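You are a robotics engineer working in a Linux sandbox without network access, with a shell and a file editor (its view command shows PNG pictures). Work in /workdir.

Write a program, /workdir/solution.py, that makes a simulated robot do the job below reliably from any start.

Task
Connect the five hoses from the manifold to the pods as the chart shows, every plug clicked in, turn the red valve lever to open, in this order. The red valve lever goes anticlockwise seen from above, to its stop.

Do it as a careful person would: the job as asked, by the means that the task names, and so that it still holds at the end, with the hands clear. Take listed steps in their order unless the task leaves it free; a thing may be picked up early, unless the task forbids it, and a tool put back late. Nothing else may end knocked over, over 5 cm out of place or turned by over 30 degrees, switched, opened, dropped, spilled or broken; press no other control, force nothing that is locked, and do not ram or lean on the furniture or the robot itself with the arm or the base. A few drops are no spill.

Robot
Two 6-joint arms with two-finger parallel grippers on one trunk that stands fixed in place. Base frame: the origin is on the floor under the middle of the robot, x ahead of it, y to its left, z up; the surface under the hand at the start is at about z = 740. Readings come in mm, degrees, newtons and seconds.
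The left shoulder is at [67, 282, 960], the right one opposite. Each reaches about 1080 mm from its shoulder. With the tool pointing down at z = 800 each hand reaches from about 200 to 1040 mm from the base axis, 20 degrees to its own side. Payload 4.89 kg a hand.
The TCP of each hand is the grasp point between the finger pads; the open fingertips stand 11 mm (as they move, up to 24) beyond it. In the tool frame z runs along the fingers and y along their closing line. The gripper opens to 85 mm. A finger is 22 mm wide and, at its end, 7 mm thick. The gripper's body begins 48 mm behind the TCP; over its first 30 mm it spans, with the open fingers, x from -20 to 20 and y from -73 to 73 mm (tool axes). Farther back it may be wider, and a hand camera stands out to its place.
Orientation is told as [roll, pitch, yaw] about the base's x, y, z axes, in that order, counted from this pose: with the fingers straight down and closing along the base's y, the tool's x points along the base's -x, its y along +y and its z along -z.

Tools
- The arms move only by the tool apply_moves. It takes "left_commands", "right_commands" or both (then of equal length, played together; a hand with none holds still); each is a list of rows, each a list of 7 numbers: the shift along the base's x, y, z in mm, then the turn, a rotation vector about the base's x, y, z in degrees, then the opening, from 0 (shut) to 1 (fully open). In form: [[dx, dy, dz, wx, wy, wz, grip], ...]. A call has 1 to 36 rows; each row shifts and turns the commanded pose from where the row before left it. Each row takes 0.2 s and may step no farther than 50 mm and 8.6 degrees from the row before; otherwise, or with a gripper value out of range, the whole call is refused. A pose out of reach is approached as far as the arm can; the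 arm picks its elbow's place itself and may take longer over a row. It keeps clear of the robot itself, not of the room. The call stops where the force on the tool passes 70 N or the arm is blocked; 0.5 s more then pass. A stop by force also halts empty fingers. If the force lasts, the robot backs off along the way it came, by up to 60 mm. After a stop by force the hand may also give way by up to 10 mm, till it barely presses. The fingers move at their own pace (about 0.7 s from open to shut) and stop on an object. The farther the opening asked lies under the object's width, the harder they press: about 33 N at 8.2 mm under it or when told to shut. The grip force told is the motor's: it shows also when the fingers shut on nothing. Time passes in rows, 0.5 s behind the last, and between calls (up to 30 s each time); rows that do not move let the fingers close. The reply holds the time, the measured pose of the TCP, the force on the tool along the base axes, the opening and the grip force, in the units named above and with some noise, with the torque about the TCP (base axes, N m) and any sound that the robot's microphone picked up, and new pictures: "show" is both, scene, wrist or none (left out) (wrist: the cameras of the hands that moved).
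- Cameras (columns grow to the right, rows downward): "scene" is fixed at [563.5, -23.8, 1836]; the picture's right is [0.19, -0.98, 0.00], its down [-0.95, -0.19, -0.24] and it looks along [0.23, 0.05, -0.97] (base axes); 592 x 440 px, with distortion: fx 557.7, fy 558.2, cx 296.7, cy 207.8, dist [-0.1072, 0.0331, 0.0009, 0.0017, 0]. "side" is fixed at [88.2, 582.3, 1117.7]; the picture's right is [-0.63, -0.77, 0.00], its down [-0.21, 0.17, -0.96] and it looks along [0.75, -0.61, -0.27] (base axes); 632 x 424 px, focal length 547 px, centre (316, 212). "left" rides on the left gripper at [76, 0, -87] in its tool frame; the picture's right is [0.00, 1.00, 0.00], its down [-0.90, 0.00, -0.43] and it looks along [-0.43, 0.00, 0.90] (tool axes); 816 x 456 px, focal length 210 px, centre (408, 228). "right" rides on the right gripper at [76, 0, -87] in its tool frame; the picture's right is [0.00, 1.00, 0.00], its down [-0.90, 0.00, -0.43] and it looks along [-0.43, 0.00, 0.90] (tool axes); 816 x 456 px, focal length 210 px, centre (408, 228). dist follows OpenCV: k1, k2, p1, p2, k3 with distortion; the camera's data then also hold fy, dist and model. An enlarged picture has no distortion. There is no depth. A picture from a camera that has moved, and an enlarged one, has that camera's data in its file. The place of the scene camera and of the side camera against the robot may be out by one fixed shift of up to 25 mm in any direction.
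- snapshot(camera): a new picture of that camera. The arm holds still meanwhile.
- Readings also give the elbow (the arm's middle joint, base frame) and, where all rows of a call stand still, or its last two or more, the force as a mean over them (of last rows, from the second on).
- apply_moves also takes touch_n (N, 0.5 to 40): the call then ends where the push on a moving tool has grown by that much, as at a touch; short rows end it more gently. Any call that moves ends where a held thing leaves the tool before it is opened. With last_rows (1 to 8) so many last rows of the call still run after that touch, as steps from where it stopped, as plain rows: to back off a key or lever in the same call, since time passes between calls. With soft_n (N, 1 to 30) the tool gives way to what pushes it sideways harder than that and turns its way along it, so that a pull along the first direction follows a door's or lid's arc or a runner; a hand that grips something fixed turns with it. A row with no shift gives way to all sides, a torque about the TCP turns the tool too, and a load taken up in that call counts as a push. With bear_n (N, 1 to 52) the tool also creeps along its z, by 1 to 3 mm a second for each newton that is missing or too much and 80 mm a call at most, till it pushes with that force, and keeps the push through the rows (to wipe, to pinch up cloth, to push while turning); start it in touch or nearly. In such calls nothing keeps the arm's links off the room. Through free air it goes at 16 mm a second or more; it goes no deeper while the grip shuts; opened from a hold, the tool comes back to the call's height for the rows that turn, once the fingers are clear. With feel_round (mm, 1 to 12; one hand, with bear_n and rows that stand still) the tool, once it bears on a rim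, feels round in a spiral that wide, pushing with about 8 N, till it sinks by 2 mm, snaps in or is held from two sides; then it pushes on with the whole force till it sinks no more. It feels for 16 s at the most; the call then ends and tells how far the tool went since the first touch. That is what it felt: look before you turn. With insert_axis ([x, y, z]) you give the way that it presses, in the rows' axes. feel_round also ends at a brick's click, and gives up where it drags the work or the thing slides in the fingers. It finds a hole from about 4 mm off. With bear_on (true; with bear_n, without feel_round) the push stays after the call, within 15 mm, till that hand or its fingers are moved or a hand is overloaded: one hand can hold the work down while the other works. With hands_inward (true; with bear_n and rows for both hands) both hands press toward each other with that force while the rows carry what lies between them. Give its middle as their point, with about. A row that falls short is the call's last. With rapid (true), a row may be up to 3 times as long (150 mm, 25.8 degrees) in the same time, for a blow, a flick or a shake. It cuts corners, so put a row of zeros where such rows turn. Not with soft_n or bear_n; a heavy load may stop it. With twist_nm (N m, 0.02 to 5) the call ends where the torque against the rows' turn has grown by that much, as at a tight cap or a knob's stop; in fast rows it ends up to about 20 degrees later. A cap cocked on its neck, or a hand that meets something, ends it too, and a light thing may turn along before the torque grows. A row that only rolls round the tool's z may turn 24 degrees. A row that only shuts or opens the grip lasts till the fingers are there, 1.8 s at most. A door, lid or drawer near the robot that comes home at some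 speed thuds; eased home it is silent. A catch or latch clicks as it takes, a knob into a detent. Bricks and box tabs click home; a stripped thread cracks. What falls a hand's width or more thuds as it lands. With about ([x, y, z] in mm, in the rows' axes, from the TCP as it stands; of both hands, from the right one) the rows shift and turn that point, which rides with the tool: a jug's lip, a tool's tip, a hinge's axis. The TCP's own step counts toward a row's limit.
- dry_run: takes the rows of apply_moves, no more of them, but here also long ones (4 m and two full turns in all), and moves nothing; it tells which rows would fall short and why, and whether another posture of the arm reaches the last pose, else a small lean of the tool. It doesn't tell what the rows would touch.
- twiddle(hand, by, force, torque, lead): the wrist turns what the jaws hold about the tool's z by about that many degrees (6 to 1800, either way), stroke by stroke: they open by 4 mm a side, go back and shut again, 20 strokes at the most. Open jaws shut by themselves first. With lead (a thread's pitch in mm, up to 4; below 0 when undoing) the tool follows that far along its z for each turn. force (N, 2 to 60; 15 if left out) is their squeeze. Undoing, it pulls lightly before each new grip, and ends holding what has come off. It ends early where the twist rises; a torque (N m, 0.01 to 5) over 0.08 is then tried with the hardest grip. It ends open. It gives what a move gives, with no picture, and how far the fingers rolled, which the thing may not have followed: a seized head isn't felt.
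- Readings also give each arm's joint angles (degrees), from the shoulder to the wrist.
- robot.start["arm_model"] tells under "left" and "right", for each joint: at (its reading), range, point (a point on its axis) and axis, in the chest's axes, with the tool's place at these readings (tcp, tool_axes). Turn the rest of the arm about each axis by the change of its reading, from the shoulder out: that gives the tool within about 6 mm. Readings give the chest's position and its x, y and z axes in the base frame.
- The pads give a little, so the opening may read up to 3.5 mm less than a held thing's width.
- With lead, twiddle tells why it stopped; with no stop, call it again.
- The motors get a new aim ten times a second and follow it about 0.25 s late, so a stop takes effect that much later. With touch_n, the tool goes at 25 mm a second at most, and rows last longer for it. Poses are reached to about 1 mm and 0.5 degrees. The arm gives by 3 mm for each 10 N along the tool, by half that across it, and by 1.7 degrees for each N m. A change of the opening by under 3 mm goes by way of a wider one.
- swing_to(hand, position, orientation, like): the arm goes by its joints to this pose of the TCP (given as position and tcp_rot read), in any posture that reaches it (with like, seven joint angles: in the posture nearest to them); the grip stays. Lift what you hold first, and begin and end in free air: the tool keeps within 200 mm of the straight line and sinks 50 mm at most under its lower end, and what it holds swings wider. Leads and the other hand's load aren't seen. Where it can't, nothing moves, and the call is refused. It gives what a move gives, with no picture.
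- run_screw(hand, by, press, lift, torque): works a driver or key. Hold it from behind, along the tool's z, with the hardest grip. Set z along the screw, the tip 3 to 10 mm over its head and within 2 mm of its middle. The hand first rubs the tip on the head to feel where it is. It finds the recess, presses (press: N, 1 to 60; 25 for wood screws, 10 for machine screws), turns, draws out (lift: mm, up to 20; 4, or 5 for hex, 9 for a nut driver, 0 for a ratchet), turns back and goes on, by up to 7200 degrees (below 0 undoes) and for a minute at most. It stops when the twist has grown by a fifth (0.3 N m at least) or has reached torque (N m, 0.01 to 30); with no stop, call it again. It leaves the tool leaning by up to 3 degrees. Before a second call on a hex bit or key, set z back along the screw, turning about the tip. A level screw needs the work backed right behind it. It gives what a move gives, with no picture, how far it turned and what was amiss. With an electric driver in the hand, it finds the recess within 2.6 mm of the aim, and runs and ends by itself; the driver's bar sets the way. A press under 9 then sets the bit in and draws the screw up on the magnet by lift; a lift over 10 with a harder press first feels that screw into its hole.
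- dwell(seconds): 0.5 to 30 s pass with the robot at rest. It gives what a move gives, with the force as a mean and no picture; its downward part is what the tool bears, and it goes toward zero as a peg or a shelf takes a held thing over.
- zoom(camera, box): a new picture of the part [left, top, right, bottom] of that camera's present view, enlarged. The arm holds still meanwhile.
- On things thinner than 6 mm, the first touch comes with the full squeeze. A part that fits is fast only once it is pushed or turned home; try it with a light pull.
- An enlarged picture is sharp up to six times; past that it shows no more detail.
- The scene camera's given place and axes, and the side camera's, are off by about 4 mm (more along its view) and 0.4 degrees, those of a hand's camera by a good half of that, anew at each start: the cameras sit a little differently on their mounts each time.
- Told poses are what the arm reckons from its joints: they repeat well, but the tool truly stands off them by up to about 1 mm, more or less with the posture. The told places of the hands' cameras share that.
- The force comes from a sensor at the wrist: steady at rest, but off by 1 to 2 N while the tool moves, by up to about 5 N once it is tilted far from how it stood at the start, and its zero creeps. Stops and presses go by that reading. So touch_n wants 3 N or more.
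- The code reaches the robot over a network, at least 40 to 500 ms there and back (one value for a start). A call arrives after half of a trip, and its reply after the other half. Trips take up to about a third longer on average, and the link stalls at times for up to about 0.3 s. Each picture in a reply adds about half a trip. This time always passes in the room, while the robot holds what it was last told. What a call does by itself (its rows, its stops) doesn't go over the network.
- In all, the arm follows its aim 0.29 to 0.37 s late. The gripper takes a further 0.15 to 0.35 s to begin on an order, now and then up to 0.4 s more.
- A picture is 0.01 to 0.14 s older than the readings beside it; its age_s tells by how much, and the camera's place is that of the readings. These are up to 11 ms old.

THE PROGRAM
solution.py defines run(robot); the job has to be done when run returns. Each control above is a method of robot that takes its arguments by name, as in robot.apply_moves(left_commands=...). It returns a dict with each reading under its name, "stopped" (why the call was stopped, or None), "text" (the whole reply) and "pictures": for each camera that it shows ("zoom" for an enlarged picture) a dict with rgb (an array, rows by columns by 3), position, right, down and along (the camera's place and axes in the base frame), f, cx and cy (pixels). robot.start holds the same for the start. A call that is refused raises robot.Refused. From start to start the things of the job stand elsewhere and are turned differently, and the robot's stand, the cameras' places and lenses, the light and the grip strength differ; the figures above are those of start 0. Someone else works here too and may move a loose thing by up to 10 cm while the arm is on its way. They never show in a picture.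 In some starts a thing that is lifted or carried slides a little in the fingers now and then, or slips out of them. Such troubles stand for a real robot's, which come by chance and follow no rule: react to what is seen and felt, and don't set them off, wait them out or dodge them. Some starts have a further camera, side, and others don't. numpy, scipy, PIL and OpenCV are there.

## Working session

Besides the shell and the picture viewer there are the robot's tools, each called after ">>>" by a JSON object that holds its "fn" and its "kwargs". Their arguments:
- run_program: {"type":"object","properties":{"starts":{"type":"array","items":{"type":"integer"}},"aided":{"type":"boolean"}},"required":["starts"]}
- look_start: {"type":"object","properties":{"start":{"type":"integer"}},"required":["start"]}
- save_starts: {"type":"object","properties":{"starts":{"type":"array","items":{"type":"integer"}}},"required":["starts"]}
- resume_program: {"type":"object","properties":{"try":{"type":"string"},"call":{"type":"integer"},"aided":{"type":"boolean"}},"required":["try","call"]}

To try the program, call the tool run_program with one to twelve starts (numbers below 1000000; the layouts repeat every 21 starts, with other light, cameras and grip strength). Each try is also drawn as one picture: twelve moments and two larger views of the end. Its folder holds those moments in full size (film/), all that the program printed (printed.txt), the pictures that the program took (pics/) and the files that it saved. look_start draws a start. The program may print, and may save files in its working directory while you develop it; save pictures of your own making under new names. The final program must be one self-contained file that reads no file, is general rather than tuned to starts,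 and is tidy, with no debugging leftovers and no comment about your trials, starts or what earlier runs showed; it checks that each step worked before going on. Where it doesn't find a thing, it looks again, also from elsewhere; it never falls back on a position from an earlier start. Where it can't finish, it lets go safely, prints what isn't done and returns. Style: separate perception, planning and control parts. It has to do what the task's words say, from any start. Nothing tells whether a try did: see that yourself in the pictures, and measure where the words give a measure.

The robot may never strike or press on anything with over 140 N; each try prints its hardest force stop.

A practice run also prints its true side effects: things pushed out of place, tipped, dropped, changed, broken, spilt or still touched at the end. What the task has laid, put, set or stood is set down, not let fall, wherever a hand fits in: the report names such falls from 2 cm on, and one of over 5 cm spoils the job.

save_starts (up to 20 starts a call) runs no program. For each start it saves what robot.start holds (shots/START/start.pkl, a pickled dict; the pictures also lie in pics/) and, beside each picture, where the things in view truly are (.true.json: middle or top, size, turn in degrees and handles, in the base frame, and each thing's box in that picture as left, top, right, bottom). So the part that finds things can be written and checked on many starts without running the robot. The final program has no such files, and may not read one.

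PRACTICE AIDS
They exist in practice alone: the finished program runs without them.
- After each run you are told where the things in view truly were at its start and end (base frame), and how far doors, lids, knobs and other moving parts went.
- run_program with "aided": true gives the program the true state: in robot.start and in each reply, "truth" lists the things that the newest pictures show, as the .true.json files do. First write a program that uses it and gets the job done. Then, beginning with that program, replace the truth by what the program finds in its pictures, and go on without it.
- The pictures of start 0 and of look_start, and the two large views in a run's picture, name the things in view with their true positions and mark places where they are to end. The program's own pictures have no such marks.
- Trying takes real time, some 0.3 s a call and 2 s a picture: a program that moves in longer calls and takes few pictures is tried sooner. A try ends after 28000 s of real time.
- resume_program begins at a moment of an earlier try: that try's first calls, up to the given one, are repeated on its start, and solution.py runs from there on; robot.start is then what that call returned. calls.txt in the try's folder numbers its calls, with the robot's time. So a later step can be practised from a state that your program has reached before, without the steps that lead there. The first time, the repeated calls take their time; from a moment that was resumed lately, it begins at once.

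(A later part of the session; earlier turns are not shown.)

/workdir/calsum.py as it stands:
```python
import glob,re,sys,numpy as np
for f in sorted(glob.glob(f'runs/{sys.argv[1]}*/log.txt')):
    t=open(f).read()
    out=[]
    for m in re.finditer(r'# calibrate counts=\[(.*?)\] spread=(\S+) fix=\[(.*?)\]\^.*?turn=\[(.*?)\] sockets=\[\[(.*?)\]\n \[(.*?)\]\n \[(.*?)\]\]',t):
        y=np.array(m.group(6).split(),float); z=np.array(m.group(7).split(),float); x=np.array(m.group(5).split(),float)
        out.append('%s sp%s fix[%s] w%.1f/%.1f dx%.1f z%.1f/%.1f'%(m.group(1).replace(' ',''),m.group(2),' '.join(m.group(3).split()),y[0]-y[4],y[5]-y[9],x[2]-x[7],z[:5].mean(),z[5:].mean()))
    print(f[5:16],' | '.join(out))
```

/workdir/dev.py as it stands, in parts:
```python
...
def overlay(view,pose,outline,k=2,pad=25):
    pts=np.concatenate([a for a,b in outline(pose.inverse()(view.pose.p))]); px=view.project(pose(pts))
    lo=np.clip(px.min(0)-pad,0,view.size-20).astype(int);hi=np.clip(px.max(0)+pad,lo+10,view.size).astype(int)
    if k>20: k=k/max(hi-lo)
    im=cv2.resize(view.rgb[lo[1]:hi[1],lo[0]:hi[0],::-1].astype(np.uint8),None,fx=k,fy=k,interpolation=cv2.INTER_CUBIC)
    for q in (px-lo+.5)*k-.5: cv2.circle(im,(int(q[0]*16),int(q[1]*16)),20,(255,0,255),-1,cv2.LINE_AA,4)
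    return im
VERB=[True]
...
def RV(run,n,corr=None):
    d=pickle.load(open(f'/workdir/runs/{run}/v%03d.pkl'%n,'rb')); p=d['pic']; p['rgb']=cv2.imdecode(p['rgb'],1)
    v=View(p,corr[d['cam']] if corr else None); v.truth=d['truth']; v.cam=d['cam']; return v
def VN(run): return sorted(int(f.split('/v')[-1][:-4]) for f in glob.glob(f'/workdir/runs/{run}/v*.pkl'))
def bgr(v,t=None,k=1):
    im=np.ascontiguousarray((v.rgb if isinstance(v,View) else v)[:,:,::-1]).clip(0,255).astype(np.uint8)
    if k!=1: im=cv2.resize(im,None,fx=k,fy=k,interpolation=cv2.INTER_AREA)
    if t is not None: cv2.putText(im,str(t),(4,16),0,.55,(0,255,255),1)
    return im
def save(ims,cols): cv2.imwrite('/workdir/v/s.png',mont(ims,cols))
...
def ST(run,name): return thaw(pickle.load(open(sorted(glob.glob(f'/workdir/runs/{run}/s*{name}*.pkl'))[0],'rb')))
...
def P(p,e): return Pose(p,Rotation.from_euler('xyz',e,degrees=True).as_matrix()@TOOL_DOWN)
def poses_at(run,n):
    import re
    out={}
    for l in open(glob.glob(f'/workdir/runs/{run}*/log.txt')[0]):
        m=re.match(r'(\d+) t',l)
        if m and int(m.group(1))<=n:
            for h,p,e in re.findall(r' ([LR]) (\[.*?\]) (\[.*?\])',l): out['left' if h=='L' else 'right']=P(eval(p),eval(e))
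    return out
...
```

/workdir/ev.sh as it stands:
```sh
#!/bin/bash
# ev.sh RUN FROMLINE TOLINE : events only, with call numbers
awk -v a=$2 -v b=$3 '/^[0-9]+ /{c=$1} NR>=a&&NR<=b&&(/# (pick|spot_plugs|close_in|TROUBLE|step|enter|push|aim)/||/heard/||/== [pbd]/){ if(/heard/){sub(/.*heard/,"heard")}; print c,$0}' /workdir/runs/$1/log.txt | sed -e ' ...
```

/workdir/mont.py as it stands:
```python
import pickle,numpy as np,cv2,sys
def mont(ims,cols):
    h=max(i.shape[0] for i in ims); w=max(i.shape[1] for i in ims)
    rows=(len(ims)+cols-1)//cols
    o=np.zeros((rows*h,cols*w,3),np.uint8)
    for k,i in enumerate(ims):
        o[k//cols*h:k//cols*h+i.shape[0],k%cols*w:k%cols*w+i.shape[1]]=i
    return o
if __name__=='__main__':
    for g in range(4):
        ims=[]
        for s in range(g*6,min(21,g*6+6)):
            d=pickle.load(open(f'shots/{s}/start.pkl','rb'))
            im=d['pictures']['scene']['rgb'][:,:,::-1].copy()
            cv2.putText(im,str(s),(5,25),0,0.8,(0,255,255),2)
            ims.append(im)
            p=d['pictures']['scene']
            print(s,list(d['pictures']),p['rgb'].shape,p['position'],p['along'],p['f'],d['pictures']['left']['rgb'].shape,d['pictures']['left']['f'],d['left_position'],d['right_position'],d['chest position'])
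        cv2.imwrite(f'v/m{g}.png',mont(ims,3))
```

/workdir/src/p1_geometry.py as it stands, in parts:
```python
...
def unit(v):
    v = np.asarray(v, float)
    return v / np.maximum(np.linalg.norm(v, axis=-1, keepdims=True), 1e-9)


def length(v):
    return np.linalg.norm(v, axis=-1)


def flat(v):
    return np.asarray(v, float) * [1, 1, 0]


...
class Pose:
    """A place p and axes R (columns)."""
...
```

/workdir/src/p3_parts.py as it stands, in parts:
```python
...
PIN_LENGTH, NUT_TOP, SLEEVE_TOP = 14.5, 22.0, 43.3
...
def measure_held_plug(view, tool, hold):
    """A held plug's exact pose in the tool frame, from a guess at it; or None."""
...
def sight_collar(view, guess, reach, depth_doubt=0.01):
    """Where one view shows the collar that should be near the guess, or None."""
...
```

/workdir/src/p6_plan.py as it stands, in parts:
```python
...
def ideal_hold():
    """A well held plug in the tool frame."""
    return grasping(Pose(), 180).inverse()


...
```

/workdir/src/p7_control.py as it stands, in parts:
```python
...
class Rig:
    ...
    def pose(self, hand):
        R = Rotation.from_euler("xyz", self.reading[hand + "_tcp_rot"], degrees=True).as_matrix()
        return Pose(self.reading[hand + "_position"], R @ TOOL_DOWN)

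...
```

>>> {"fn": "run_program", "kwargs": {"starts": [42,43,46,49,52,60,98,119]}}

```text
start 42: the program ran to its end; ended at 1058 s after 420 calls; force stops 0; side effects: none; picture: runs/032_start42/film.png
truly, at the start (base frame, mm): red hose middle [836.0, -265.0, 744.0]; red hose plug middle [730.0, -248.0, 747.0], turned -85.0 degrees; red hose plug middle [734.0, -292.0, 747.0], turned -85.0 degrees; yellow hose middle [742.0, 315.0, 744.0]; yellow hose plug middle [637.0, 338.0, 747.0], turned -90.0 degrees; yellow hose plug middle [637.0, 294.0, 747.0], turned -90.0 degrees; green hose middle [768.0, -398.0, 744.0]; green hose plug middle [663.0, -378.0, 747.0], turned -89.0 degrees; green hose plug middle [664.0, -422.0, 747.0], turned -89.0 degrees; blue hose middle [788.0, 203.0, 744.0]; blue hose plug middle [690.0, 245.0, 747.0], turned -101.0 degrees; blue hose plug middle [681.0, 202.0, 747.0], turned -101.0 degrees; white hose middle [848.0, 425.0, 744.0]; white hose plug middle [742.0, 407.0, 747.0], turned -69.0 degrees; white hose plug middle [758.0, 366.0, 747.0], turned -69.0 degrees; red valve lever middle [856.0, -170.0, 785.0], turned to 0.0 degrees (shut 0.0, open 90.0)
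truly, at the end (base frame, mm): red hose middle [844.0, 81.0, 896.0]; red hose plug middle [900.0, 104.0, 795.0], turned -134.0 degrees; red hose plug middle [791.0, 64.0, 793.0], turned -167.0 degrees; yellow hose middle [816.0, 88.0, 889.0]; yellow hose plug middle [900.0, 52.0, 795.0], turned 174.0 degrees; yellow hose plug middle [729.0, 128.0, 794.0], turned 173.0 degrees; green hose middle [815.0, 3.0, 892.0]; green hose plug middle [729.0, 0.0, 794.0], turned -2.0 degrees; green hose plug middle [900.0, -1.0, 795.0], turned 22.0 degrees; blue hose middle [815.0, -94.0, 889.0]; blue hose plug middle [900.0, -52.0, 795.0], turned -167.0 degrees; blue hose plug middle [728.0, -128.0, 793.0], turned -154.0 degrees; white hose middle [849.0, -78.0, 897.0]; white hose plug middle [791.0, -64.0, 794.0], turned -20.0 degrees; white hose plug middle [900.0, -104.0, 795.0], turned -47.0 degrees; red valve lever middle [900.0, -214.0, 785.0], turned to 90.0 degrees (shut 0.0, open 90.0)
truly, parts that move: red valve lever turns from 0 (shut) to 90 (open) degrees: 0 at the start, 0 to 90 on the way, 90 at the end
All five hoses are connected and the valve is open.
real 1034 s cpu 86 s

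start 43: the program ran to its end; ended at 699 s after 393 calls; force stops 0; side effects: none; picture: runs/032_start43/film.png
truly, at the start (base frame, mm): red hose middle [879.0, -249.0, 745.0]; red hose plug middle [773.0, -223.0, 747.0], turned -74.0 degrees; red hose plug middle [785.0, -265.0, 747.0], turned -73.0 degrees; yellow hose middle [862.0, 257.0, 744.0]; yellow hose plug middle [782.0, 327.0, 747.0], turned -119.0 degrees; yellow hose plug middle [760.0, 289.0, 747.0], turned -119.0 degrees; green hose middle [868.0, -466.0, 744.0]; green hose plug middle [767.0, -434.0, 747.0], turned -96.0 degrees; green hose plug middle [762.0, -478.0, 747.0], turned -96.0 degrees; blue hose middle [753.0, 263.0, 750.0]; blue hose plug middle [651.0, 285.0, 748.0], turned -91.0 degrees; blue hose plug middle [650.0, 241.0, 748.0], turned -92.0 degrees; white hose middle [890.0, 383.0, 744.0]; white hose plug middle [796.0, 434.0, 747.0], turned -107.0 degrees; white hose plug middle [783.0, 392.0, 747.0], turned -107.0 degrees; red valve lever middle [856.0, -170.0, 785.0], turned to 0.0 degrees (shut 0.0, open 90.0)
truly, at the end (base frame, mm): red hose middle [831.0, 71.0, 892.0]; red hose plug middle [900.0, 103.0, 795.0], turned -152.0 degrees; red hose plug middle [791.0, 64.0, 793.0], turned -154.0 degrees; yellow hose middle [812.0, 84.0, 889.0]; yellow hose plug middle [900.0, 51.0, 795.0], turned 167.0 degrees; yellow hose plug middle [729.0, 128.0, 793.0], turned 166.0 degrees; green hose middle [813.0, 3.0, 891.0]; green hose plug middle [729.0, 0.0, 793.0], turned 1.0 degrees; green hose plug middle [900.0, -1.0, 795.0], turned 18.0 degrees; blue hose middle [815.0, -87.0, 889.0]; blue hose plug middle [900.0, -52.0, 795.0], turned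 -173.0 degrees; blue hose plug middle [729.0, -128.0, 793.0], turned -150.0 degrees; white hose middle [846.0, -84.0, 897.0]; white hose plug middle [900.0, -104.0, 795.0], turned 173.0 degrees; white hose plug middle [791.0, -65.0, 794.0], turned 154.0 degrees; red valve lever middle [900.0, -214.0, 785.0], turned to 90.0 degrees (shut 0.0, open 90.0)
truly, parts that move: red valve lever turns from 0 (shut) to 90 (open) degrees: 0 at the start, 0 to 90 on the way, 90 at the end
All five hoses are connected and the valve is open.
real 781 s cpu 79 s

start 46: the program ran to its end; ended at 799 s after 444 calls; force stops 0; side effects: none; picture: runs/032_start46/film.png
truly, at the start (base frame, mm): red hose middle [750.0, -360.0, 744.0]; red hose plug middle [649.0, -325.0, 747.0], turned -97.0 degrees; red hose plug middle [644.0, -368.0, 747.0], turned -97.0 degrees; yellow hose middle [812.0, 309.0, 748.0]; yellow hose plug middle [717.0, 270.0, 748.0], turned 107.0 degrees; yellow hose plug middle [734.0, 245.0, 750.0], turned 136.0 degrees; green hose middle [890.0, -463.0, 744.0]; green hose plug middle [795.0, -413.0, 747.0], turned -106.0 degrees; green hose plug middle [783.0, -455.0, 747.0], turned -106.0 degrees; blue hose middle [851.0, 168.0, 744.0]; blue hose plug middle [751.0, 206.0, 747.0], turned -99.0 degrees; blue hose plug middle [744.0, 163.0, 747.0], turned -99.0 degrees; white hose middle [805.0, 323.0, 752.0]; white hose plug middle [762.0, 417.0, 749.0], turned 18.0 degrees; white hose plug middle [740.0, 401.0, 748.0], turned 45.0 degrees; red valve lever middle [856.0, -220.0, 785.0], turned to 0.0 degrees (shut 0.0, open 90.0)
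truly, at the end (base frame, mm): red hose middle [847.0, 28.0, 896.0]; red hose plug middle [900.0, 53.0, 795.0], turned -122.0 degrees; red hose plug middle [791.0, 14.0, 793.0], turned -168.0 degrees; yellow hose middle [815.0, 46.0, 889.0]; yellow hose plug middle [728.0, 78.0, 793.0], turned -4.0 degrees; yellow hose plug middle [900.0, 2.0, 795.0], turned 10.0 degrees; green hose middle [816.0, -47.0, 891.0]; green hose plug middle [729.0, -50.0, 793.0], turned -6.0 degrees; green hose plug middle [900.0, -51.0, 795.0], turned 3.0 degrees; blue hose middle [817.0, -145.0, 889.0]; blue hose plug middle [900.0, -102.0, 795.0], turned 176.0 degrees; blue hose plug middle [729.0, -178.0, 794.0], turned -153.0 degrees; white hose middle [848.0, -126.0, 897.0]; white hose plug middle [791.0, -114.0, 794.0], turned -19.0 degrees; white hose plug middle [900.0, -154.0, 795.0], turned -11.0 degrees; red valve lever middle [900.0, -264.0, 785.0], turned to 90.0 degrees (shut 0.0, open 90.0)
truly, parts that move: red valve lever turns from 0 (shut) to 90 (open) degrees: 0 at the start, 0 to 90 on the way, 90 at the end
green hose: a plug has shifted in the fingers
blue hose: a move fell short (stopped in row 7 (left hand): the held thing left the tool; the commanded pose is now the measured one)
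blue hose: a move fell short (stopped in row 12 (left hand): the held thing left the tool; the commanded pose is now the measured one)
All five hoses are connected and the valve is open.
real 884 s cpu 90 s

start 49: the program ran to its end; ended at 855 s after 413 calls; force stops 0; side effects: none; picture: runs/032_start49/film.png
truly, at the start (base frame, mm): red hose middle [782.0, -290.0, 744.0]; red hose plug middle [683.0, -249.0, 747.0], turned -100.0 degrees; red hose plug middle [674.0, -292.0, 747.0], turned -101.0 degrees; yellow hose middle [776.0, 317.0, 744.0]; yellow hose plug middle [671.0, 339.0, 747.0], turned -90.0 degrees; yellow hose plug middle [671.0, 295.0, 747.0], turned -90.0 degrees; green hose middle [797.0, -365.0, 744.0]; green hose plug middle [691.0, -345.0, 747.0], turned -88.0 degrees; green hose plug middle [693.0, -389.0, 747.0], turned -89.0 degrees; blue hose middle [856.0, 257.0, 744.0]; blue hose plug middle [749.0, 256.0, 747.0], turned -78.0 degrees; blue hose plug middle [759.0, 213.0, 747.0], turned -78.0 degrees; white hose middle [864.0, 422.0, 744.0]; white hose plug middle [776.0, 483.0, 747.0], turned -113.0 degrees; white hose plug middle [759.0, 442.0, 747.0], turned -113.0 degrees; red valve lever middle [856.0, -170.0, 785.0], turned to 0.0 degrees (shut 0.0, open 90.0)
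truly, at the end (base frame, mm): red hose middle [848.0, 82.0, 897.0]; red hose plug middle [900.0, 104.0, 795.0], turned -123.0 degrees; red hose plug middle [791.0, 64.0, 793.0], turned -159.0 degrees; yellow hose middle [815.0, 87.0, 890.0]; yellow hose plug middle [900.0, 52.0, 795.0], turned 164.0 degrees; yellow hose plug middle [729.0, 128.0, 794.0], turned 166.0 degrees; green hose middle [814.0, 2.0, 892.0]; green hose plug middle [729.0, 0.0, 793.0], turned 7.0 degrees; green hose plug middle [900.0, -1.0, 795.0], turned 22.0 degrees; blue hose middle [817.0, -95.0, 889.0]; blue hose plug middle [900.0, -52.0, 795.0], turned -175.0 degrees; blue hose plug middle [729.0, -128.0, 793.0], turned -136.0 degrees; white hose middle [843.0, -85.0, 896.0]; white hose plug middle [900.0, -104.0, 795.0], turned 174.0 degrees; white hose plug middle [790.0, -64.0, 793.0], turned 169.0 degrees; red valve lever middle [900.0, -214.0, 785.0], turned to 90.0 degrees (shut 0.0, open 90.0)
truly, parts that move: red valve lever turns from 0 (shut) to 90 (open) degrees: 0 at the start, 0 to 90 on the way, 90 at the end
All five hoses are connected and the valve is open.
real 926 s cpu 83 s

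start 52: the program ran to its end; ended at 902 s after 398 calls; force stops 0; side effects: none; picture: runs/032_start52/film.png
truly, at the start (base frame, mm): red hose middle [762.0, -366.0, 744.0]; red hose plug middle [681.0, -297.0, 747.0], turned -119.0 degrees; red hose plug middle [660.0, -336.0, 747.0], turned -119.0 degrees; yellow hose middle [746.0, 234.0, 744.0]; yellow hose plug middle [653.0, 286.0, 747.0], turned -107.0 degrees; yellow hose plug middle [640.0, 244.0, 747.0], turned -107.0 degrees; green hose middle [856.0, -549.0, 744.0]; green hose plug middle [768.0, -489.0, 747.0], turned -112.0 degrees; green hose plug middle [751.0, -529.0, 747.0], turned -112.0 degrees; blue hose middle [760.0, 165.0, 744.0]; blue hose plug middle [658.0, 197.0, 747.0], turned -96.0 degrees; blue hose plug middle [654.0, 154.0, 747.0], turned -96.0 degrees; white hose middle [786.0, 447.0, 744.0]; white hose plug middle [682.0, 426.0, 747.0], turned -67.0 degrees; white hose plug middle [699.0, 385.0, 747.0], turned -67.0 degrees; red valve lever middle [856.0, -220.0, 785.0], turned to 0.0 degrees (shut 0.0, open 90.0)
truly, at the end (base frame, mm): red hose middle [846.0, 28.0, 896.0]; red hose plug middle [900.0, 53.0, 795.0], turned -132.0 degrees; red hose plug middle [790.0, 14.0, 793.0], turned -150.0 degrees; yellow hose middle [816.0, 40.0, 889.0]; yellow hose plug middle [900.0, 2.0, 795.0], turned -179.0 degrees; yellow hose plug middle [729.0, 78.0, 794.0], turned 154.0 degrees; green hose middle [814.0, -47.0, 891.0]; green hose plug middle [729.0, -50.0, 793.0], turned 4.0 degrees; green hose plug middle [900.0, -50.0, 795.0], turned 19.0 degrees; blue hose middle [816.0, -148.0, 890.0]; blue hose plug middle [899.0, -103.0, 795.0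], turned -176.0 degrees; blue hose plug middle [729.0, -178.0, 793.0], turned -153.0 degrees; white hose middle [848.0, -128.0, 897.0]; white hose plug middle [791.0, -114.0, 793.0], turned -20.0 degrees; white hose plug middle [900.0, -153.0, 795.0], turned -45.0 degrees; red valve lever middle [900.0, -264.0, 785.0], turned to 90.0 degrees (shut 0.0, open 90.0)
truly, parts that move: red valve lever turns from 0 (shut) to 90 (open) degrees: 0 at the start, 0 to 90 on the way, 90 at the end
All five hoses are connected and the valve is open.
real 896 s cpu 78 s

start 60: the program ran to its end; ended at 827 s after 390 calls; force stops 0; side effects: none; picture: runs/032_start60/film.png
truly, at the start (base frame, mm): red hose middle [773.0, -242.0, 744.0]; red hose plug middle [669.0, -268.0, 747.0], turned -64.0 degrees; red hose plug middle [689.0, -307.0, 747.0], turned -64.0 degrees; yellow hose middle [850.0, 257.0, 744.0]; yellow hose plug middle [761.0, 316.0, 747.0], turned -111.0 degrees; yellow hose plug middle [744.0, 275.0, 747.0], turned -111.0 degrees; green hose middle [865.0, -461.0, 744.0]; green hose plug middle [761.0, -439.0, 747.0], turned -90.0 degrees; green hose plug middle [761.0, -483.0, 747.0], turned -90.0 degrees; blue hose middle [743.0, 226.0, 744.0]; blue hose plug middle [652.0, 283.0, 747.0], turned -110.0 degrees; blue hose plug middle [637.0, 241.0, 747.0], turned -110.0 degrees; white hose middle [777.0, 469.0, 744.0]; white hose plug middle [678.0, 431.0, 747.0], turned -57.0 degrees; white hose plug middle [701.0, 394.0, 747.0], turned -57.0 degrees; red valve lever middle [856.0, -170.0, 785.0], turned to 0.0 degrees (shut 0.0, open 90.0)
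truly, at the end (base frame, mm): red hose middle [850.0, 79.0, 896.0]; red hose plug middle [900.0, 103.0, 795.0], turned -123.0 degrees; red hose plug middle [791.0, 64.0, 793.0], turned -161.0 degrees; yellow hose middle [815.0, 88.0, 889.0]; yellow hose plug middle [900.0, 52.0, 795.0], turned 169.0 degrees; yellow hose plug middle [729.0, 128.0, 793.0], turned 155.0 degrees; green hose middle [812.0, 2.0, 891.0]; green hose plug middle [728.0, 0.0, 793.0], turned 8.0 degrees; green hose plug middle [900.0, -1.0, 795.0], turned 23.0 degrees; blue hose middle [815.0, -95.0, 889.0]; blue hose plug middle [900.0, -52.0, 795.0], turned -173.0 degrees; blue hose plug middle [729.0, -128.0, 793.0], turned -154.0 degrees; white hose middle [846.0, -78.0, 896.0]; white hose plug middle [790.0, -64.0, 793.0], turned -10.0 degrees; white hose plug middle [900.0, -103.0, 796.0], turned -46.0 degrees; red valve lever middle [900.0, -214.0, 785.0], turned to 90.0 degrees (shut 0.0, open 90.0)
truly, parts that move: red valve lever turns from 0 (shut) to 90 (open) degrees: 0 at the start, 0 to 90 on the way, 90 at the end
All five hoses are connected and the valve is open.
real 836 s cpu 77 s

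start 98: the program ran to its end; ended at 1514 s after 677 calls; force stops 0; side effects: none; picture: runs/032_start98/film.png
truly, at the start (base frame, mm): red hose middle [892.0, -146.0, 744.0]; red hose plug middle [786.0, -141.0, 747.0], turned -51.0 degrees; red hose plug middle [814.0, -174.0, 747.0], turned -50.0 degrees; yellow hose middle [877.0, 456.0, 744.0]; yellow hose plug middle [770.0, 447.0, 747.0], turned -74.0 degrees; yellow hose plug middle [783.0, 405.0, 747.0], turned -74.0 degrees; green hose middle [743.0, -191.0, 744.0]; green hose plug middle [637.0, -171.0, 747.0], turned -63.0 degrees; green hose plug middle [658.0, -210.0, 747.0], turned -62.0 degrees; blue hose middle [762.0, 357.0, 744.0]; blue hose plug middle [656.0, 371.0, 747.0], turned -86.0 degrees; blue hose plug middle [660.0, 327.0, 747.0], turned -86.0 degrees; white hose middle [781.0, 529.0, 744.0]; white hose plug middle [675.0, 546.0, 747.0], turned -87.0 degrees; white hose plug middle [677.0, 502.0, 747.0], turned -87.0 degrees; red valve lever middle [856.0, -70.0, 785.0], turned to 0.0 degrees (shut 0.0, open 90.0)
truly, at the end (base frame, mm): red hose middle [698.0, -350.0, 767.0]; red hose plug middle [670.0, -315.0, 748.0], turned -53.0 degrees; red hose plug middle [793.0, -282.0, 748.0], turned 155.0 degrees; yellow hose middle [815.0, 187.0, 889.0]; yellow hose plug middle [900.0, 151.0, 795.0], turned 180.0 degrees; yellow hose plug middle [729.0, 228.0, 793.0], turned 165.0 degrees; green hose middle [803.0, 127.0, 870.0]; green hose plug middle [901.0, 99.0, 795.0], turned -174.0 degrees; green hose plug middle [729.0, 100.0, 793.0], turned 123.0 degrees; blue hose middle [816.0, 2.0, 890.0]; blue hose plug middle [899.0, 47.0, 796.0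], turned 170.0 degrees; blue hose plug middle [729.0, -28.0, 794.0], turned -153.0 degrees; white hose middle [845.0, 15.0, 896.0]; white hose plug middle [900.0, -5.0, 795.0], turned 177.0 degrees; white hose plug middle [791.0, 36.0, 793.0], turned 155.0 degrees; red valve lever middle [856.0, -70.0, 785.0], turned to 0.0 degrees (shut 0.0, open 90.0)
truly, parts that move: red valve lever turns from 0 (shut) to 90 (open) degrees: 0 at the start, 0 to 0 on the way, 0 at the end
green hose: a plug was lost from view
red hose: a plug did not sit well in the fingers
red hose: a plug was lost from view
red hose: a plug was lost from view
red hose: none of the poses can be reached
red hose: none of the poses can be reached
red hose: none of the poses can be reached
red hose: the fingers did not get the tube
red hose: the hose is no longer where it was seen
red hose: the hose is no longer where it was seen
red hose: the hose is no longer where it was seen
red hose: the hose is no longer where it was seen
red hose: the hose is no longer where it was seen
red hose: the hose is no longer where it was seen
red hose: the hose is no longer where it was seen
red hose: the hose is no longer where it was seen
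red hose: the hose is no longer where it was seen
red hose: the hose is no longer where it was seen
red hose: the hose is no longer where it was seen
red hose: the hose is no longer where it was seen
red hose: the hose is no longer where it was seen
red hose: the hose is no longer where it was seen
red hose: the hose is no longer where it was seen
red hose: the hose is no longer where it was seen
red hose: the hose is no longer where it was seen
white hose: the hose is no longer where it was seen
Stopped: the valve stays shut while a hose is missing.
Not done: red hose, valve.
real 1628 s cpu 186 s

start 119: the program ran to its end; ended at 931 s after 447 calls; force stops 0; side effects: none; picture: runs/032_start119/film.png
truly, at the start (base frame, mm): red hose middle [892.0, -145.0, 744.0]; red hose plug middle [786.0, -140.0, 747.0], turned -50.0 degrees; red hose plug middle [814.0, -174.0, 747.0], turned -50.0 degrees; yellow hose middle [877.0, 456.0, 744.0]; yellow hose plug middle [770.0, 447.0, 747.0], turned -73.0 degrees; yellow hose plug middle [783.0, 405.0, 747.0], turned -73.0 degrees; green hose middle [743.0, -191.0, 744.0]; green hose plug middle [637.0, -171.0, 747.0], turned -63.0 degrees; green hose plug middle [658.0, -210.0, 747.0], turned -62.0 degrees; blue hose middle [762.0, 358.0, 744.0]; blue hose plug middle [656.0, 371.0, 747.0], turned -86.0 degrees; blue hose plug middle [659.0, 327.0, 747.0], turned -86.0 degrees; white hose middle [780.0, 529.0, 744.0]; white hose plug middle [675.0, 546.0, 747.0], turned -87.0 degrees; white hose plug middle [677.0, 502.0, 747.0], turned -87.0 degrees; red valve lever middle [856.0, -70.0, 785.0], turned to 0.0 degrees (shut 0.0, open 90.0)
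truly, at the end (base frame, mm): red hose middle [851.0, 137.0, 870.0]; red hose plug middle [900.0, 203.0, 795.0], turned -96.0 degrees; red hose plug middle [791.0, 164.0, 793.0], turned -99.0 degrees; yellow hose middle [813.0, 193.0, 889.0]; yellow hose plug middle [899.0, 152.0, 795.0], turned -180.0 degrees; yellow hose plug middle [729.0, 228.0, 793.0], turned 165.0 degrees; green hose middle [806.0, 54.0, 858.0]; green hose plug middle [900.0, 100.0, 796.0], turned -122.0 degrees; green hose plug middle [728.0, 99.0, 794.0], turned -123.0 degrees; blue hose middle [817.0, 2.0, 890.0]; blue hose plug middle [900.0, 48.0, 795.0], turned 169.0 degrees; blue hose plug middle [729.0, -28.0, 794.0], turned -155.0 degrees; white hose middle [843.0, 19.0, 897.0]; white hose plug middle [900.0, -3.0, 796.0], turned 174.0 degrees; white hose plug middle [790.0, 37.0, 794.0], turned 153.0 degrees; red valve lever middle [900.0, -114.0, 785.0], turned to 90.0 degrees (shut 0.0, open 90.0)
truly, parts that move: red valve lever turns from 0 (shut) to 90 (open) degrees: 0 at the start, 0 to 90 on the way, 90 at the end
green hose: a plug was lost from view
red hose: a plug was lost from view
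red hose: a plug was lost from view
All five hoses are connected and the valve is open.
real 1056 s cpu 113 s
```

```bash
cd /workdir; python3 calsum.py 032 | sed 's/ fix\[[^]]*\]//g'; grep -c feel_round runs/032*/log.txt | paste -s; ./ev.sh 032_start98 1 9999 150 | sed -n '/done_blue/,$p' | grep -v step | head -44
```

```text
032_start11 3344444442 sp0.04 w207.9/256.0 dx172.1 z785.6/783.9 | 4444434443 sp0.05 w208.0/256.1 dx172.1 z788.0/786.2
032_start42 3344444442 sp0.06 w208.4/256.4 dx172.4 z785.5/783.7 | 4443324444 sp0.03 w207.8/255.8 dx171.8 z787.8/785.9
032_start43 3344444442 sp0.04 w207.5/255.5 dx171.6 z786.5/784.6 | 4443324444 sp0.06 w207.7/255.5 dx171.8 z788.3/786.2
032_start46 4444434443 sp0.06 w208.5/256.6 dx172.5 z787.0/784.9 | 4443324444 sp0.06 w209.0/257.3 dx172.9 z788.2/786.1
032_start49 3344444442 sp0.05 w209.2/257.7 dx172.9 z786.6/784.3 | 4443324444 sp0.05 w207.9/255.9 dx171.9 z787.9/785.8
032_start52 4444444443 sp0.04 w207.8/255.8 dx171.8 z786.3/784.3 | 4443324444 sp0.05 w207.9/255.9 dx172.0 z787.9/785.9
032_start60 3344444442 sp0.04 w208.6/256.7 dx172.5 z786.7/784.6 | 4443324444 sp0.05 w208.1/256.0 dx172.1 z787.3/785.4
032_start98 3344444442 sp0.09 w207.9/256.1 dx172.0 z786.7/784.7 | 4444434444 sp0.06 w207.1/254.9 dx171.3 z787.4/785.6
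runs/032_start119/log.txt:8	runs/032_start42/log.txt:7	runs/032_start43/log.txt:1	runs/032_start46/log.txt:2	runs/032_start49/log.txt:7	runs/032_start52/log.txt:3	runs/032_start60/log.txt:1	runs/032_start98/log.txt:4
289 == done_blue
299pick pose=[ 933 -174 764 ]^[ 0. 0. -1.] bend=[ 969 -161 743 ] ends=[ 817 -150 743 ] opening=24
308 == picked_red
312spot_plugs plugs=[[ 732 -179 937]^[0.61 0.33 0.72], [ 672 -192 995]^[0.74 0.36 0.57]]
313close_in azimuth=110 twist=40
324spot_plugs plugs=[[ 793 -188 990]^[0.01 0. 1. ], [ 740 -242 854]^[0.15 0.17 0.97]]
325close_in azimuth=-160 twist=-5.50
335!a plug did not sit well in the fingers
340spot_plugs plugs=[[ 733 -188 989]^[ 0. -0. 1.], [ 661 -208 848]^[0.21 0.07 0.98]]
341close_in azimuth=-130 twist=54
344!a plug was lost from view
349spot_plugs plugs=[[ 793 -189 990]^[-0.01 0. 1. ], [ 781 -235 821]^[0.03 0.17 0.99]]
350close_in azimuth=-60 twist=64
353!a plug was lost from view
370pick pose=[ 700 -279 764 ]^[ 0. 0. -1.] bend=[ 703 -282 743 ] ends=[ 814 -206 743 ] opening=24
382 == picked_red
388spot_plugs plugs=[[ 738 -122 950]^[ 0.21 -0.61 0.76]]
388!none of the poses can be reached
394spot_plugs plugs=[[ 738 -122 951 ]^[ 0.21 -0.61 0.76]]
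394!none of the poses can be reached
401spot_plugs plugs=[[ 738 -122 950]^[ 0.21 -0.61 0.76]]
401!none of the poses can be reached
416pick pose=[ 719 -268 804 ]^[ 0. 0. -1.] bend=[ 727 -259 807 ] ends=[ 783 -335 751 ] opening=17
424!the fingers did not get the tube
432pick pose=[ 788 -262 774 ]^[ 0. 0. -1.] bend=[ 789 -259 755 ] ends=[ 776 -350 775 ] opening=24
434!the hose is no longer where it was seen
442pick pose=[ 745 -332 776 ]^[ 0. 0. -1.] bend=[ 808 -317 759 ] ends=[ 722 -348 759 ] opening=24
444!the hose is no longer where it was seen
452pick pose=[ 703 -336 796 ]^[ 0. 0. -1.] bend=[ 739 -386 743 ] ends=[ 679 -314 769 ] opening=24
454!the hose is no longer where it was seen
462pick pose=[ 683 -287 830 ]^[ 0. 0. -1.] bend=[ 657 -293 843 ] ends=[ 725 -266 785 ] opening=24
464!the hose is no longer where it was seen
472pick pose=[ 723 -284 852 ]^[ 0. 0. -1.] bend=[ 687 -254 789 ] ends=[ 755 -304 829 ] opening=17
474!the hose is no longer where it was seen
482pick pose=[ 768 -303 782 ]^[ 0. 0. -1.] bend=[ 780 -278 743 ] ends=[ 743 -371 817 ] opening=13
484!the hose is no longer where it was seen
492pick pose=[ 704 -360 808 ]^[ 0. 0. -1.] bend=[ 754 -400 743 ] ends=[ 676 -348 781 ] opening=24
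494!the hose is no longer where it was seen
502pick pose=[ 659 -328 872 ]^[ 0. 0. -1.] bend=[ 673 -348 877 ] ends=[ 707 -288 773 ] opening=24
504!the hose is no longer where it was seen
512pick pose=[ 746 -295 844 ]^[ 0. 0. -1.] bend=[ 710 -254 779 ] ends=[ 774 -312 821 ] opening=24
514!the hose is no longer where it was seen
522pick pose=[ 817 -325 764 ]^[ 0. 0. -1.] bend=[ 802 -305 743 ] ends=[ 746 -380 827 ] opening=17
524!the hose is no longer where it was seen
```

```bash
cd /workdir && for r in 119 42 49; do grep -h feel_round runs/032_start$r/log.txt | sed 's/.*the \([lr]\).* first touch: \(\[[^]]*\]\).*/\1\2/' | paste -s; done; python3 - <<'EOF'
from dev import *
run='032_start98'
ns=[n for n in (309,322,323,326,327,329,333,342,344,351,353,384) if n in VN(run)]
print([n for n in VN(run) if 308<n<436])
save([bgr(RV(run,n),n,0.5) for n in ns],4)
EOF
```

```text
l[0.3, 1.3, -7.3]	r[0.0, -0.7, -7.1]	l[1.3, -1.3, -4.7]	r[-2.2, -2.9, -4.0]	l[-0.1, 1.8, -7.6]	r[-0.3, -0.1, -6.5]	l[1.5, -0.7, -4.5]	r[-0.8, 0.4, -6.8]
l[1.3, 0.5, -5.2]	l[0.8, 0.9, -1.2]	l[4.3, -3.9, -14.2]	l[0.6, 6.2, -8.9]	l[-3.0, -0.1, -5.6]	l[0.5, 5.7, -9.0]	l[-0.8, 0.0, -7.3]
l[0.1, 2.7, -8.8]	l[-0.8, -0.6, -3.0]	l[-5.5, 1.4, -9.2]	l[-0.4, 0.8, -1.8]	l[-0.4, 6.2, -10.1]	r[-0.9, -0.3, -7.8]	l[-6.0, 0.7, -9.8]
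[310, 311, 312, 314, 317, 320, 323, 324, 326, 327, 329, 330, 331, 336, 339, 340, 342, 344, 345, 348, 349, 351, 353, 364, 366, 368, 370, 372, 384, 385, 386, 388, 390, 391, 392, 394, 396, 397, 398, 399, 401, 410, 412, 414, 416, 418, 426, 428, 430, 432, 434]
```

View /workdir/v/s.png

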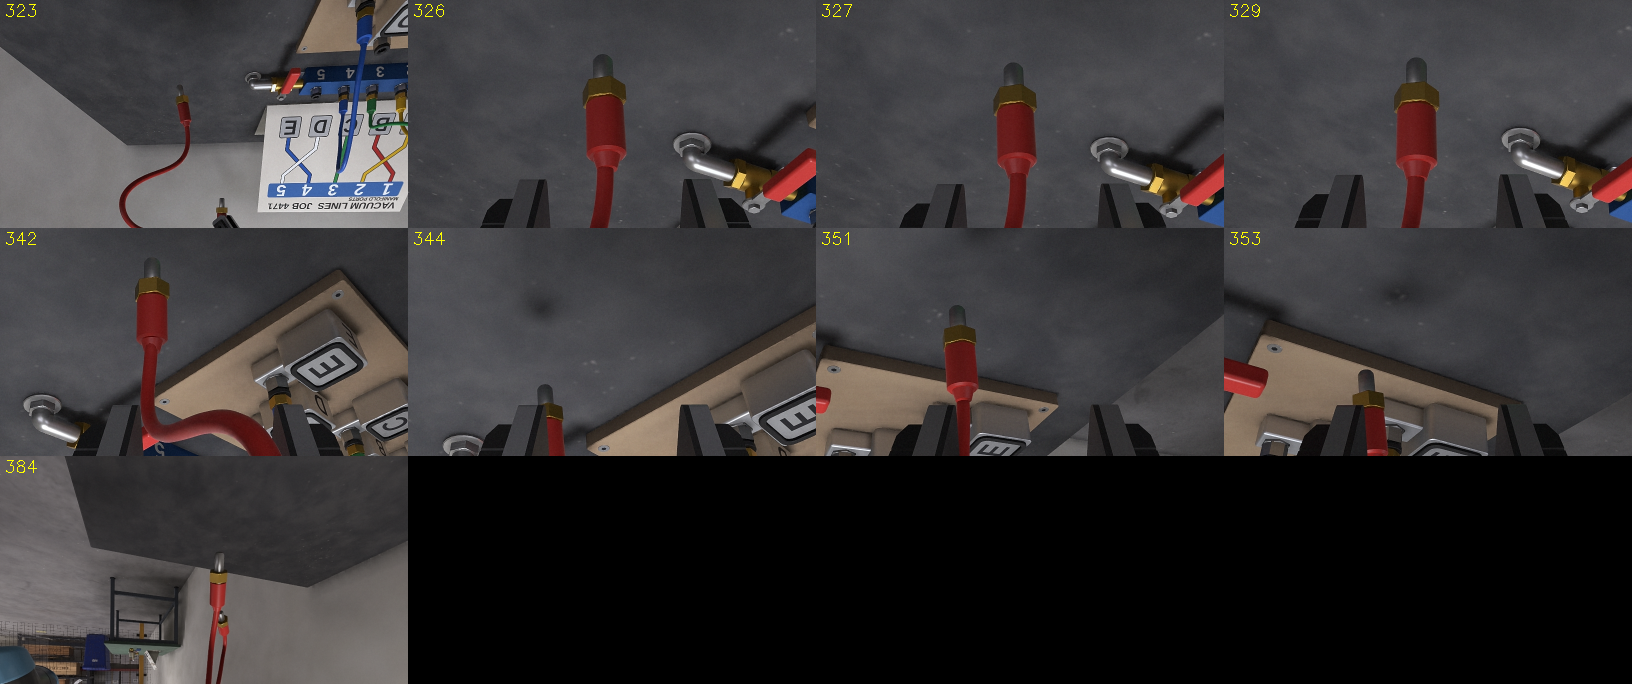

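```bash
cd /workdir && for r in 42 49; do grep -h -B2 -A4 "# aim" runs/032_start$r/log.txt | grep "zoom\|measure_held\|aim\|enter\|feel" | sed -e "s/ zoom {'camera': '\(.\).*/\1/" -e 's/.*first touch: \(\[[^]]*\]\).*/F\1/' -e 's/  # measure_held support=/s/' -e 's/  # //' -e 's/  */ /g' | tr '\n' ' ' | sed 's/ \([0-9]*[lr] \)/\n\1/g' | grep '^[0-9]*l'; echo; done
```

```text
(no output)
```

```bash
cd /workdir && cat > aims.py <<'EOF'
import re,sys,glob
def aims(run):
    out=[];cur=None
    for l in open(f'runs/{run}/log.txt'):
        m=re.match(r"(\d+) zoom \{'camera': '(\w+)",l)
        if m: z=int(m.group(1)),m.group(2)
        if 'measure_held' in l: mh=re.sub(' +',' ',l.split('support=')[1].strip())
        if '# aim' in l: cur=dict(n=z[0],h=z[1],mh=mh,aim=re.sub(' +',' ',l[8:].strip()),feel=''); out.append(cur)
        if 'first touch' in l: cur['feel']=re.search(r'touch: (\[.*?\])',l).group(1)
        if '# enter' in l: cur['d']=l.split('=')[1].strip()
    return out
if __name__=='__main__':
    for a in aims(sys.argv[1]):
        if a['h'][0] in sys.argv[2]: print(*a.values())
EOF
python3 aims.py 032_start42 l; python3 aims.py 032_start49 l
```

```text
127 left 0.70 hold=[19.8 -0.1 45.9]^[-0.59 -0. -0.81] collar=[899.46 0.24 786.17] socket=[900.26 0.15 785.46] [1.3, 0.5, -5.2] 9.27
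191 left 0.77 hold=[19. 0.2 46.5]^[-0.58 -0. -0.81] collar=[899.62 49.05 784.13] socket=[899.94 52.29 785.44] [0.8, 0.9, -1.2] -1.24
196 left 0.67 hold=[13.5 -0.2 49. ]^[-0.45 0. -0.89] collar=[899.57 47.42 783.45] socket=[899.62 49.05 784.13] [4.3, -3.9, -14.2] 11.04
209 left 0.61 hold=[12.7 -0.2 46. ]^[-0.44 0. -0.9 ] collar=[899.53 48.91 783.47] socket=[899.57 47.42 783.45] [0.6, 6.2, -8.9] 5.34
266 left 0.75 hold=[20.5 -0.7 45.1]^[-0.58 -0. -0.81] collar=[ 729.04 -128.79 783.12] socket=[ 728.72 -129.05 783.97] [-3.0, -0.1, -5.6] 8.75
329 left 0.66 hold=[19.7 -0.4 45.3]^[-0.59 0. -0.81] collar=[899.52 100.75 784.01] socket=[899.7 104.34 785.32] [0.5, 5.7, -9.0] 6.35
389 left 0.73 hold=[20.1 -0.4 46.3]^[-0.59 -0. -0.81] collar=[790.88 -64.59 783.13] socket=[790.37 -64.63 783.81] [-0.8, 0.0, -7.3] 7.24
121 left 0.71 hold=[19.9 -0.2 45.2]^[-0.58 0. -0.82] collar=[900.2 1.08 787.65] socket=[901.11 -0.25 786.6 ]  5.75
184 left 0.73 hold=[19.4 -0.1 46.6]^[-0.59 -0. -0.81] collar=[900.26 49.51 785.38] socket=[901.17 52.07 786.63] [0.1, 2.7, -8.8] 5.90
247 left 0.73 hold=[19.8 -0.2 46.6]^[-0.58 0. -0.81] collar=[ 732.37 -128.27 782.71] socket=[ 728.07 -128.9 784.09] [-0.8, -0.6, -3.0] -0.78
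252 left 0.71 hold=[16.9 0.2 45.1]^[-0.54 -0.01 -0.84] collar=[ 731.7 -128.1 783.08] socket=[ 732.37 -128.27 782.71] [-5.5, 1.4, -9.2] 5.59
313 left 0.73 hold=[19.9 0.3 46. ]^[-0.59 -0.01 -0.81] collar=[900.43 101.69 785.45] socket=[901.24 104.31 786.68] [-0.4, 0.8, -1.8] -0.72
318 left 0.72 hold=[16.7 0.2 46. ]^[-0.52 -0. -0.86] collar=[900.45 101.83 785.56] socket=[900.43 101.69 785.45] [-0.4, 6.2, -10.1] 7.53
382 left 0.74 hold=[19.7 0. 45.4]^[-0.58 0. -0.81] collar=[793.01 -64.03 783.38] socket=[790.44 -64.44 784.34] [-6.0, 0.7, -9.8] 6.70
```

```bash
cd /workdir && python3 - <<'EOF'
from dev import *
ims=[]
for run,n,s in (('032_start42',191,[899.94,52.29,785.44]),('032_start49',247,[728.07,-128.9,784.09]),('032_start49',382,[790.44,-64.44,784.34])):
    rig,site,links=ST(run,'known'); s=np.array(s)
    v=RV(run,n,rig.correction)
    for d in (0.01,3):
        c=sight_collar(v,s,6,d); print(n,d,c)
        ims+=[overlay(v,Pose(c),collar_outline,380)]
    t=poses_at(run,n)['left']
    hold=measure_held_plug(v,t,ideal_hold())
    ims+=[overlay(v,t@hold,held_plug_outline,380)]
save(ims,3)
EOF
```

```text
  # sight_collar likeness=0.74 support=0.58
191 0.01 [899.65  51.16 785.44]
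  # sight_collar likeness=0.74 support=0.63
191 3 [899.62  49.08 784.14]
  # measure_held support=0.76 hold=[19.   0.2 46.5]^[-0.58 -0.   -0.81]
  # sight_collar likeness=0.67 support=0.52
247 0.01 [ 730.27 -128.22  784.09]
  # sight_collar likeness=0.67 support=0.54
247 3 [ 732.37 -128.27  782.71]
  # measure_held support=0.74 hold=[19.8 -0.2 46.6]^[-0.58  0.   -0.81]
  # sight_collar likeness=0.64 support=0.53
382 0.01 [791.55 -64.02 784.34]
  # sight_collar likeness=0.64 support=0.54
382 3 [793.01 -64.03 783.38]
  # measure_held support=0.74 hold=[19.7  0.  45.4]^[-0.58  0.   -0.81]
```

View /workdir/v/s.png

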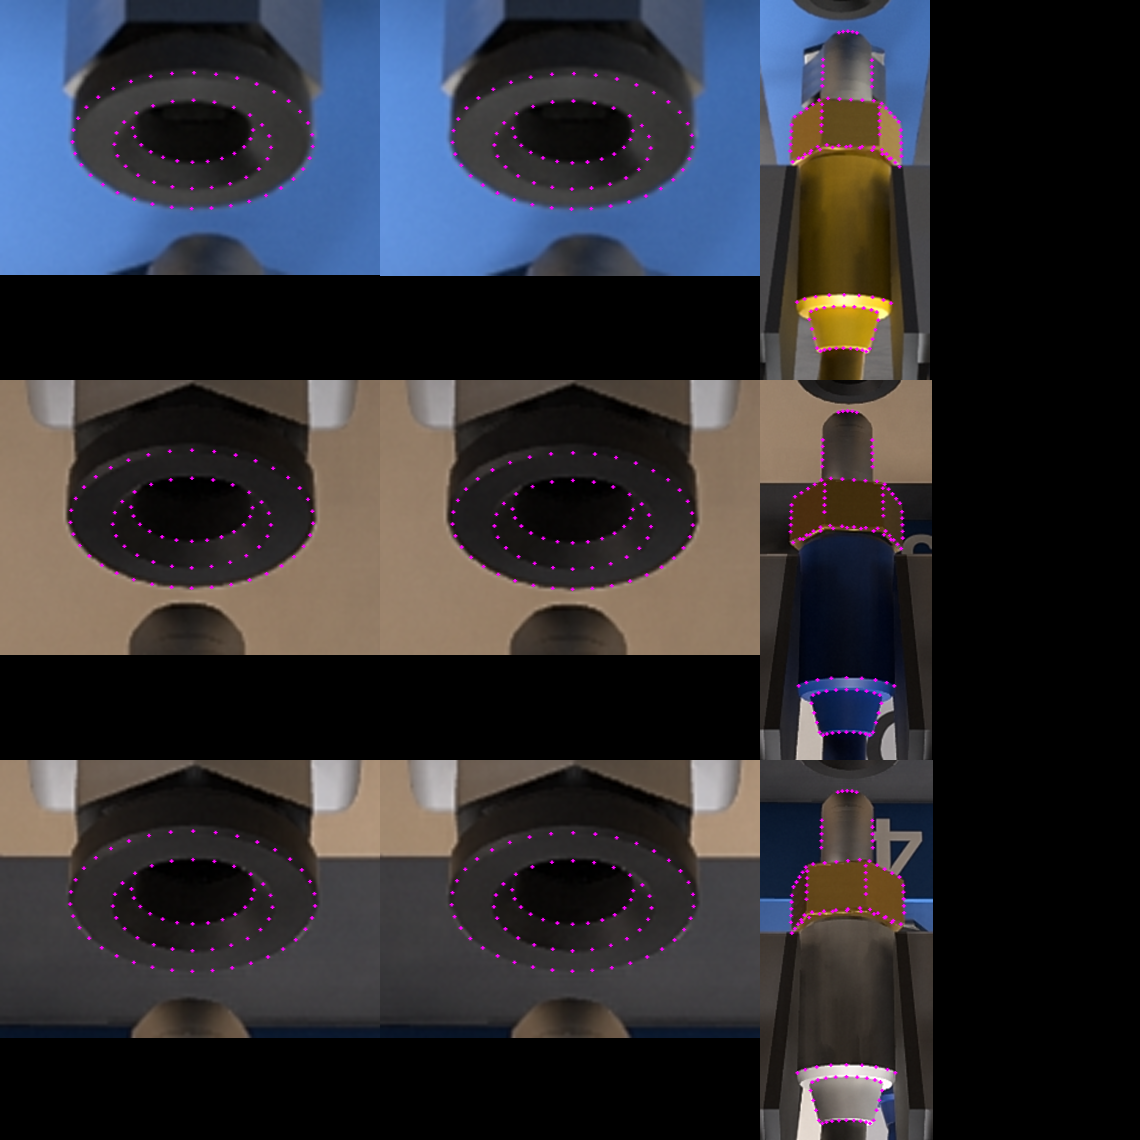

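```bash
cd /workdir && cat > t_aim.py <<'EOF'
from dev import *
import re
from multiprocessing import Pool
VERB[0]=False
def one(run):
    rig,site,links=ST(run,'known'); cur={}; out=[]
    for l in open(f'runs/{run}/log.txt'):
        m=re.match(r"(\d+) zoom \{'camera': '(\w+)",l)
        if m: z=int(m.group(1)),m.group(2)
        m=re.search(r'hold=\[(.*?)\]\^\[(.*?)\]',l)
        if m: mh=np.array(m.group(1).split(),float)
        if '# aim' in l: cur[z[1]]=[z[0],mh,0]
        m=re.search(r"\} ([LR]) (\[.*?\]) (\[.*?\])",l)
        if m:
            h='left' if m.group(1)=='L' else 'right'; t=P(eval(m.group(2)),eval(m.group(3)))
            if 'feel_round' in l: cur[h][2]=1
        if '# pull' in l:
            n,hp,f=cur[h]; v=RV(run,n,rig.correction); tip=t(hp)+PIN_LENGTH*Z
            s=site.sockets[h][length(site.sockets[h]-tip).argmin()]
            a=unit(flat(s-v.pose.p)); B=np.array([a,np.cross(Z,a),Z])
            e=[s]+[sight_collar(v,s,6,d) for d in (.01,3)]
            out.append([h=='left',f,*np.concatenate([B@(tip-x) for x in e])])
    return np.array(out)
runs=[f.split('/')[1] for f in sorted(glob.glob(f'runs/{sys.argv[1]}*/log.txt'))]
with Pool(2) as p: O=p.map(one,runs)
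np.set_printoptions(precision=1)
for r,o in zip(runs,O):
    for h in (1,0):
        x=o[o[:,0]==h]; print(r[-3:],'RL'[h],int(x[:,1].sum()),'cal',x[:,2],'z%.1f'%np.median(x[:,4]),'fix',x[:,5],'free',x[:,8],'across %.1f %.1f'%(np.abs(x[:,3]).max(),np.abs(x[:,6]).max()))
A=np.vstack(O); print(np.median(A[:,2:],0),A[:,2:].std(0))
EOF
python3 t_aim.py 032
```

```text
119 L 4 cal [0.2 0.  1.3 0.1 1.9] z1.5 fix [ 0.1 -0.4  1.2 -0.5  1.5] free [-1.3 -1.2 -0.1 -2.2  0.2] across 0.6 0.3
119 R 4 cal [ 2.2  1.  -2.   0.5  0.5] z1.2 fix [ 1.9  1.1 -2.1  0.1  0.2] free [ 0.2 -0.3 -2.9 -1.2 -0.6] across 1.1 1.0
t42 L 6 cal [ 0.5 11.4 -0.9 -2.4 -1.3 -0.1] z1.5 fix [-0.3  9.7 -2.  -1.4 -2.8  0.5] free [ 0.8  7.8 -3.8 -2.8 -4.8 -0.6] across 4.5 4.7
t42 R 0 cal [ 0.3  1.1  0.7  0.4 -0.4] z1.2 fix [0.7 0.7 0.7 0.  0. ] free [-0.5 -0.2 -0.   0.1 -0.9] across 0.8 0.5
t43 L 1 cal [-0.6  0.   0.7 -0.4  0.7] z1.2 fix [-0.6  0.4  0.  -0.2  1.1] free [-0.8 -1.1 -0.7 -0.5 -0.4] across 0.9 0.3
t43 R 0 cal [-0.4  0.1 -0.1 -0.5 -0.5] z0.9 fix [0.5 0.2 0.6 0.3 0.4] free [-0.6 -0.7 -0.3 -0.1 -0. ] across 0.7 0.2
t46 L 1 cal [-1.3 -1.4 -0.5  0.1  0.3] z1.8 fix [-1.3 -1.4 -1.   0.   0.2] free [-0.2 -0.4 -0.3 -0.8 -1.2] across 0.8 0.3
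t46 R 1 cal [ 0.  -1.  -1.7 -1.  -1.2] z2.3 fix [-1.5 -3.  -1.3 -2.2 -0.9] free [ 0.1 -2.  -1.  -0.4 -0.7] across 1.0 0.4
t49 L 4 cal [-1.6 -0.5 -1.5 -3.2 -2.6] z0.9 fix [-1.6 -1.1 -3.5 -3.8 -3.7] free [-0.1 -3.  -4.6 -2.9 -5.2] across 0.7 0.5
t49 R 1 cal [-0.1  1.8 -0.   0.7 -0.2] z1.2 fix [0.2 1.4 0.3 0.7 0.2] free [-0.9  0.5 -0.6 -1.7 -0.5] across 0.5 0.3
t52 L 0 cal [-0.8 -0.7  0.7 -0.2  0.4] z0.8 fix [-1.  -0.6 -0.2  0.5  0. ] free [-0.2 -0.6 -0.6 -0.8  0.2] across 1.1 0.5
t52 R 3 cal [ 0.5  0.3 -2.9 -2.1 -0.6] z0.4 fix [ 0.9  0.5 -3.  -2.  -0.5] free [-0.3 -0.6 -3.8 -3.1 -1.1] across 1.1 0.6
t60 L 0 cal [-0.5 -0.7 -0.7 -1.2 -1.3] z1.7 fix [-0.4 -0.8 -1.  -1.3 -1. ] free [-0.8 -0.4 -0.1 -0.9 -0.7] across 0.6 0.5
t60 R 1 cal [-2.  -0.   0.4 -0.8  0.3] z1.2 fix [-2.3  0.6 -0.1 -0.3 -0.2] free [-3.2 -0.  -1.  -0.6 -0.7] across 0.8 0.7
t98 L 2 cal [ 0.2 -1.2  2.7  0.5] z1.5 fix [ 0.5 -0.6  0.6 -0.4] free [-0.6 -1.   0.2 -0.4] across 0.6 0.2
t98 R 2 cal [ 0.5  1.1 -2.7 -0.2] z0.1 fix [ 0.9  1.8 -2.7  0. ] free [-0.5  0.1 -3.7 -0.8] across 1.3 0.6
[-0.1 -0.   1.3 -0.1  0.   1.3 -0.6  0.   1.6] [1.7 0.7 1.3 1.7 0.6 1.3 1.6 0.6 1.4]
```

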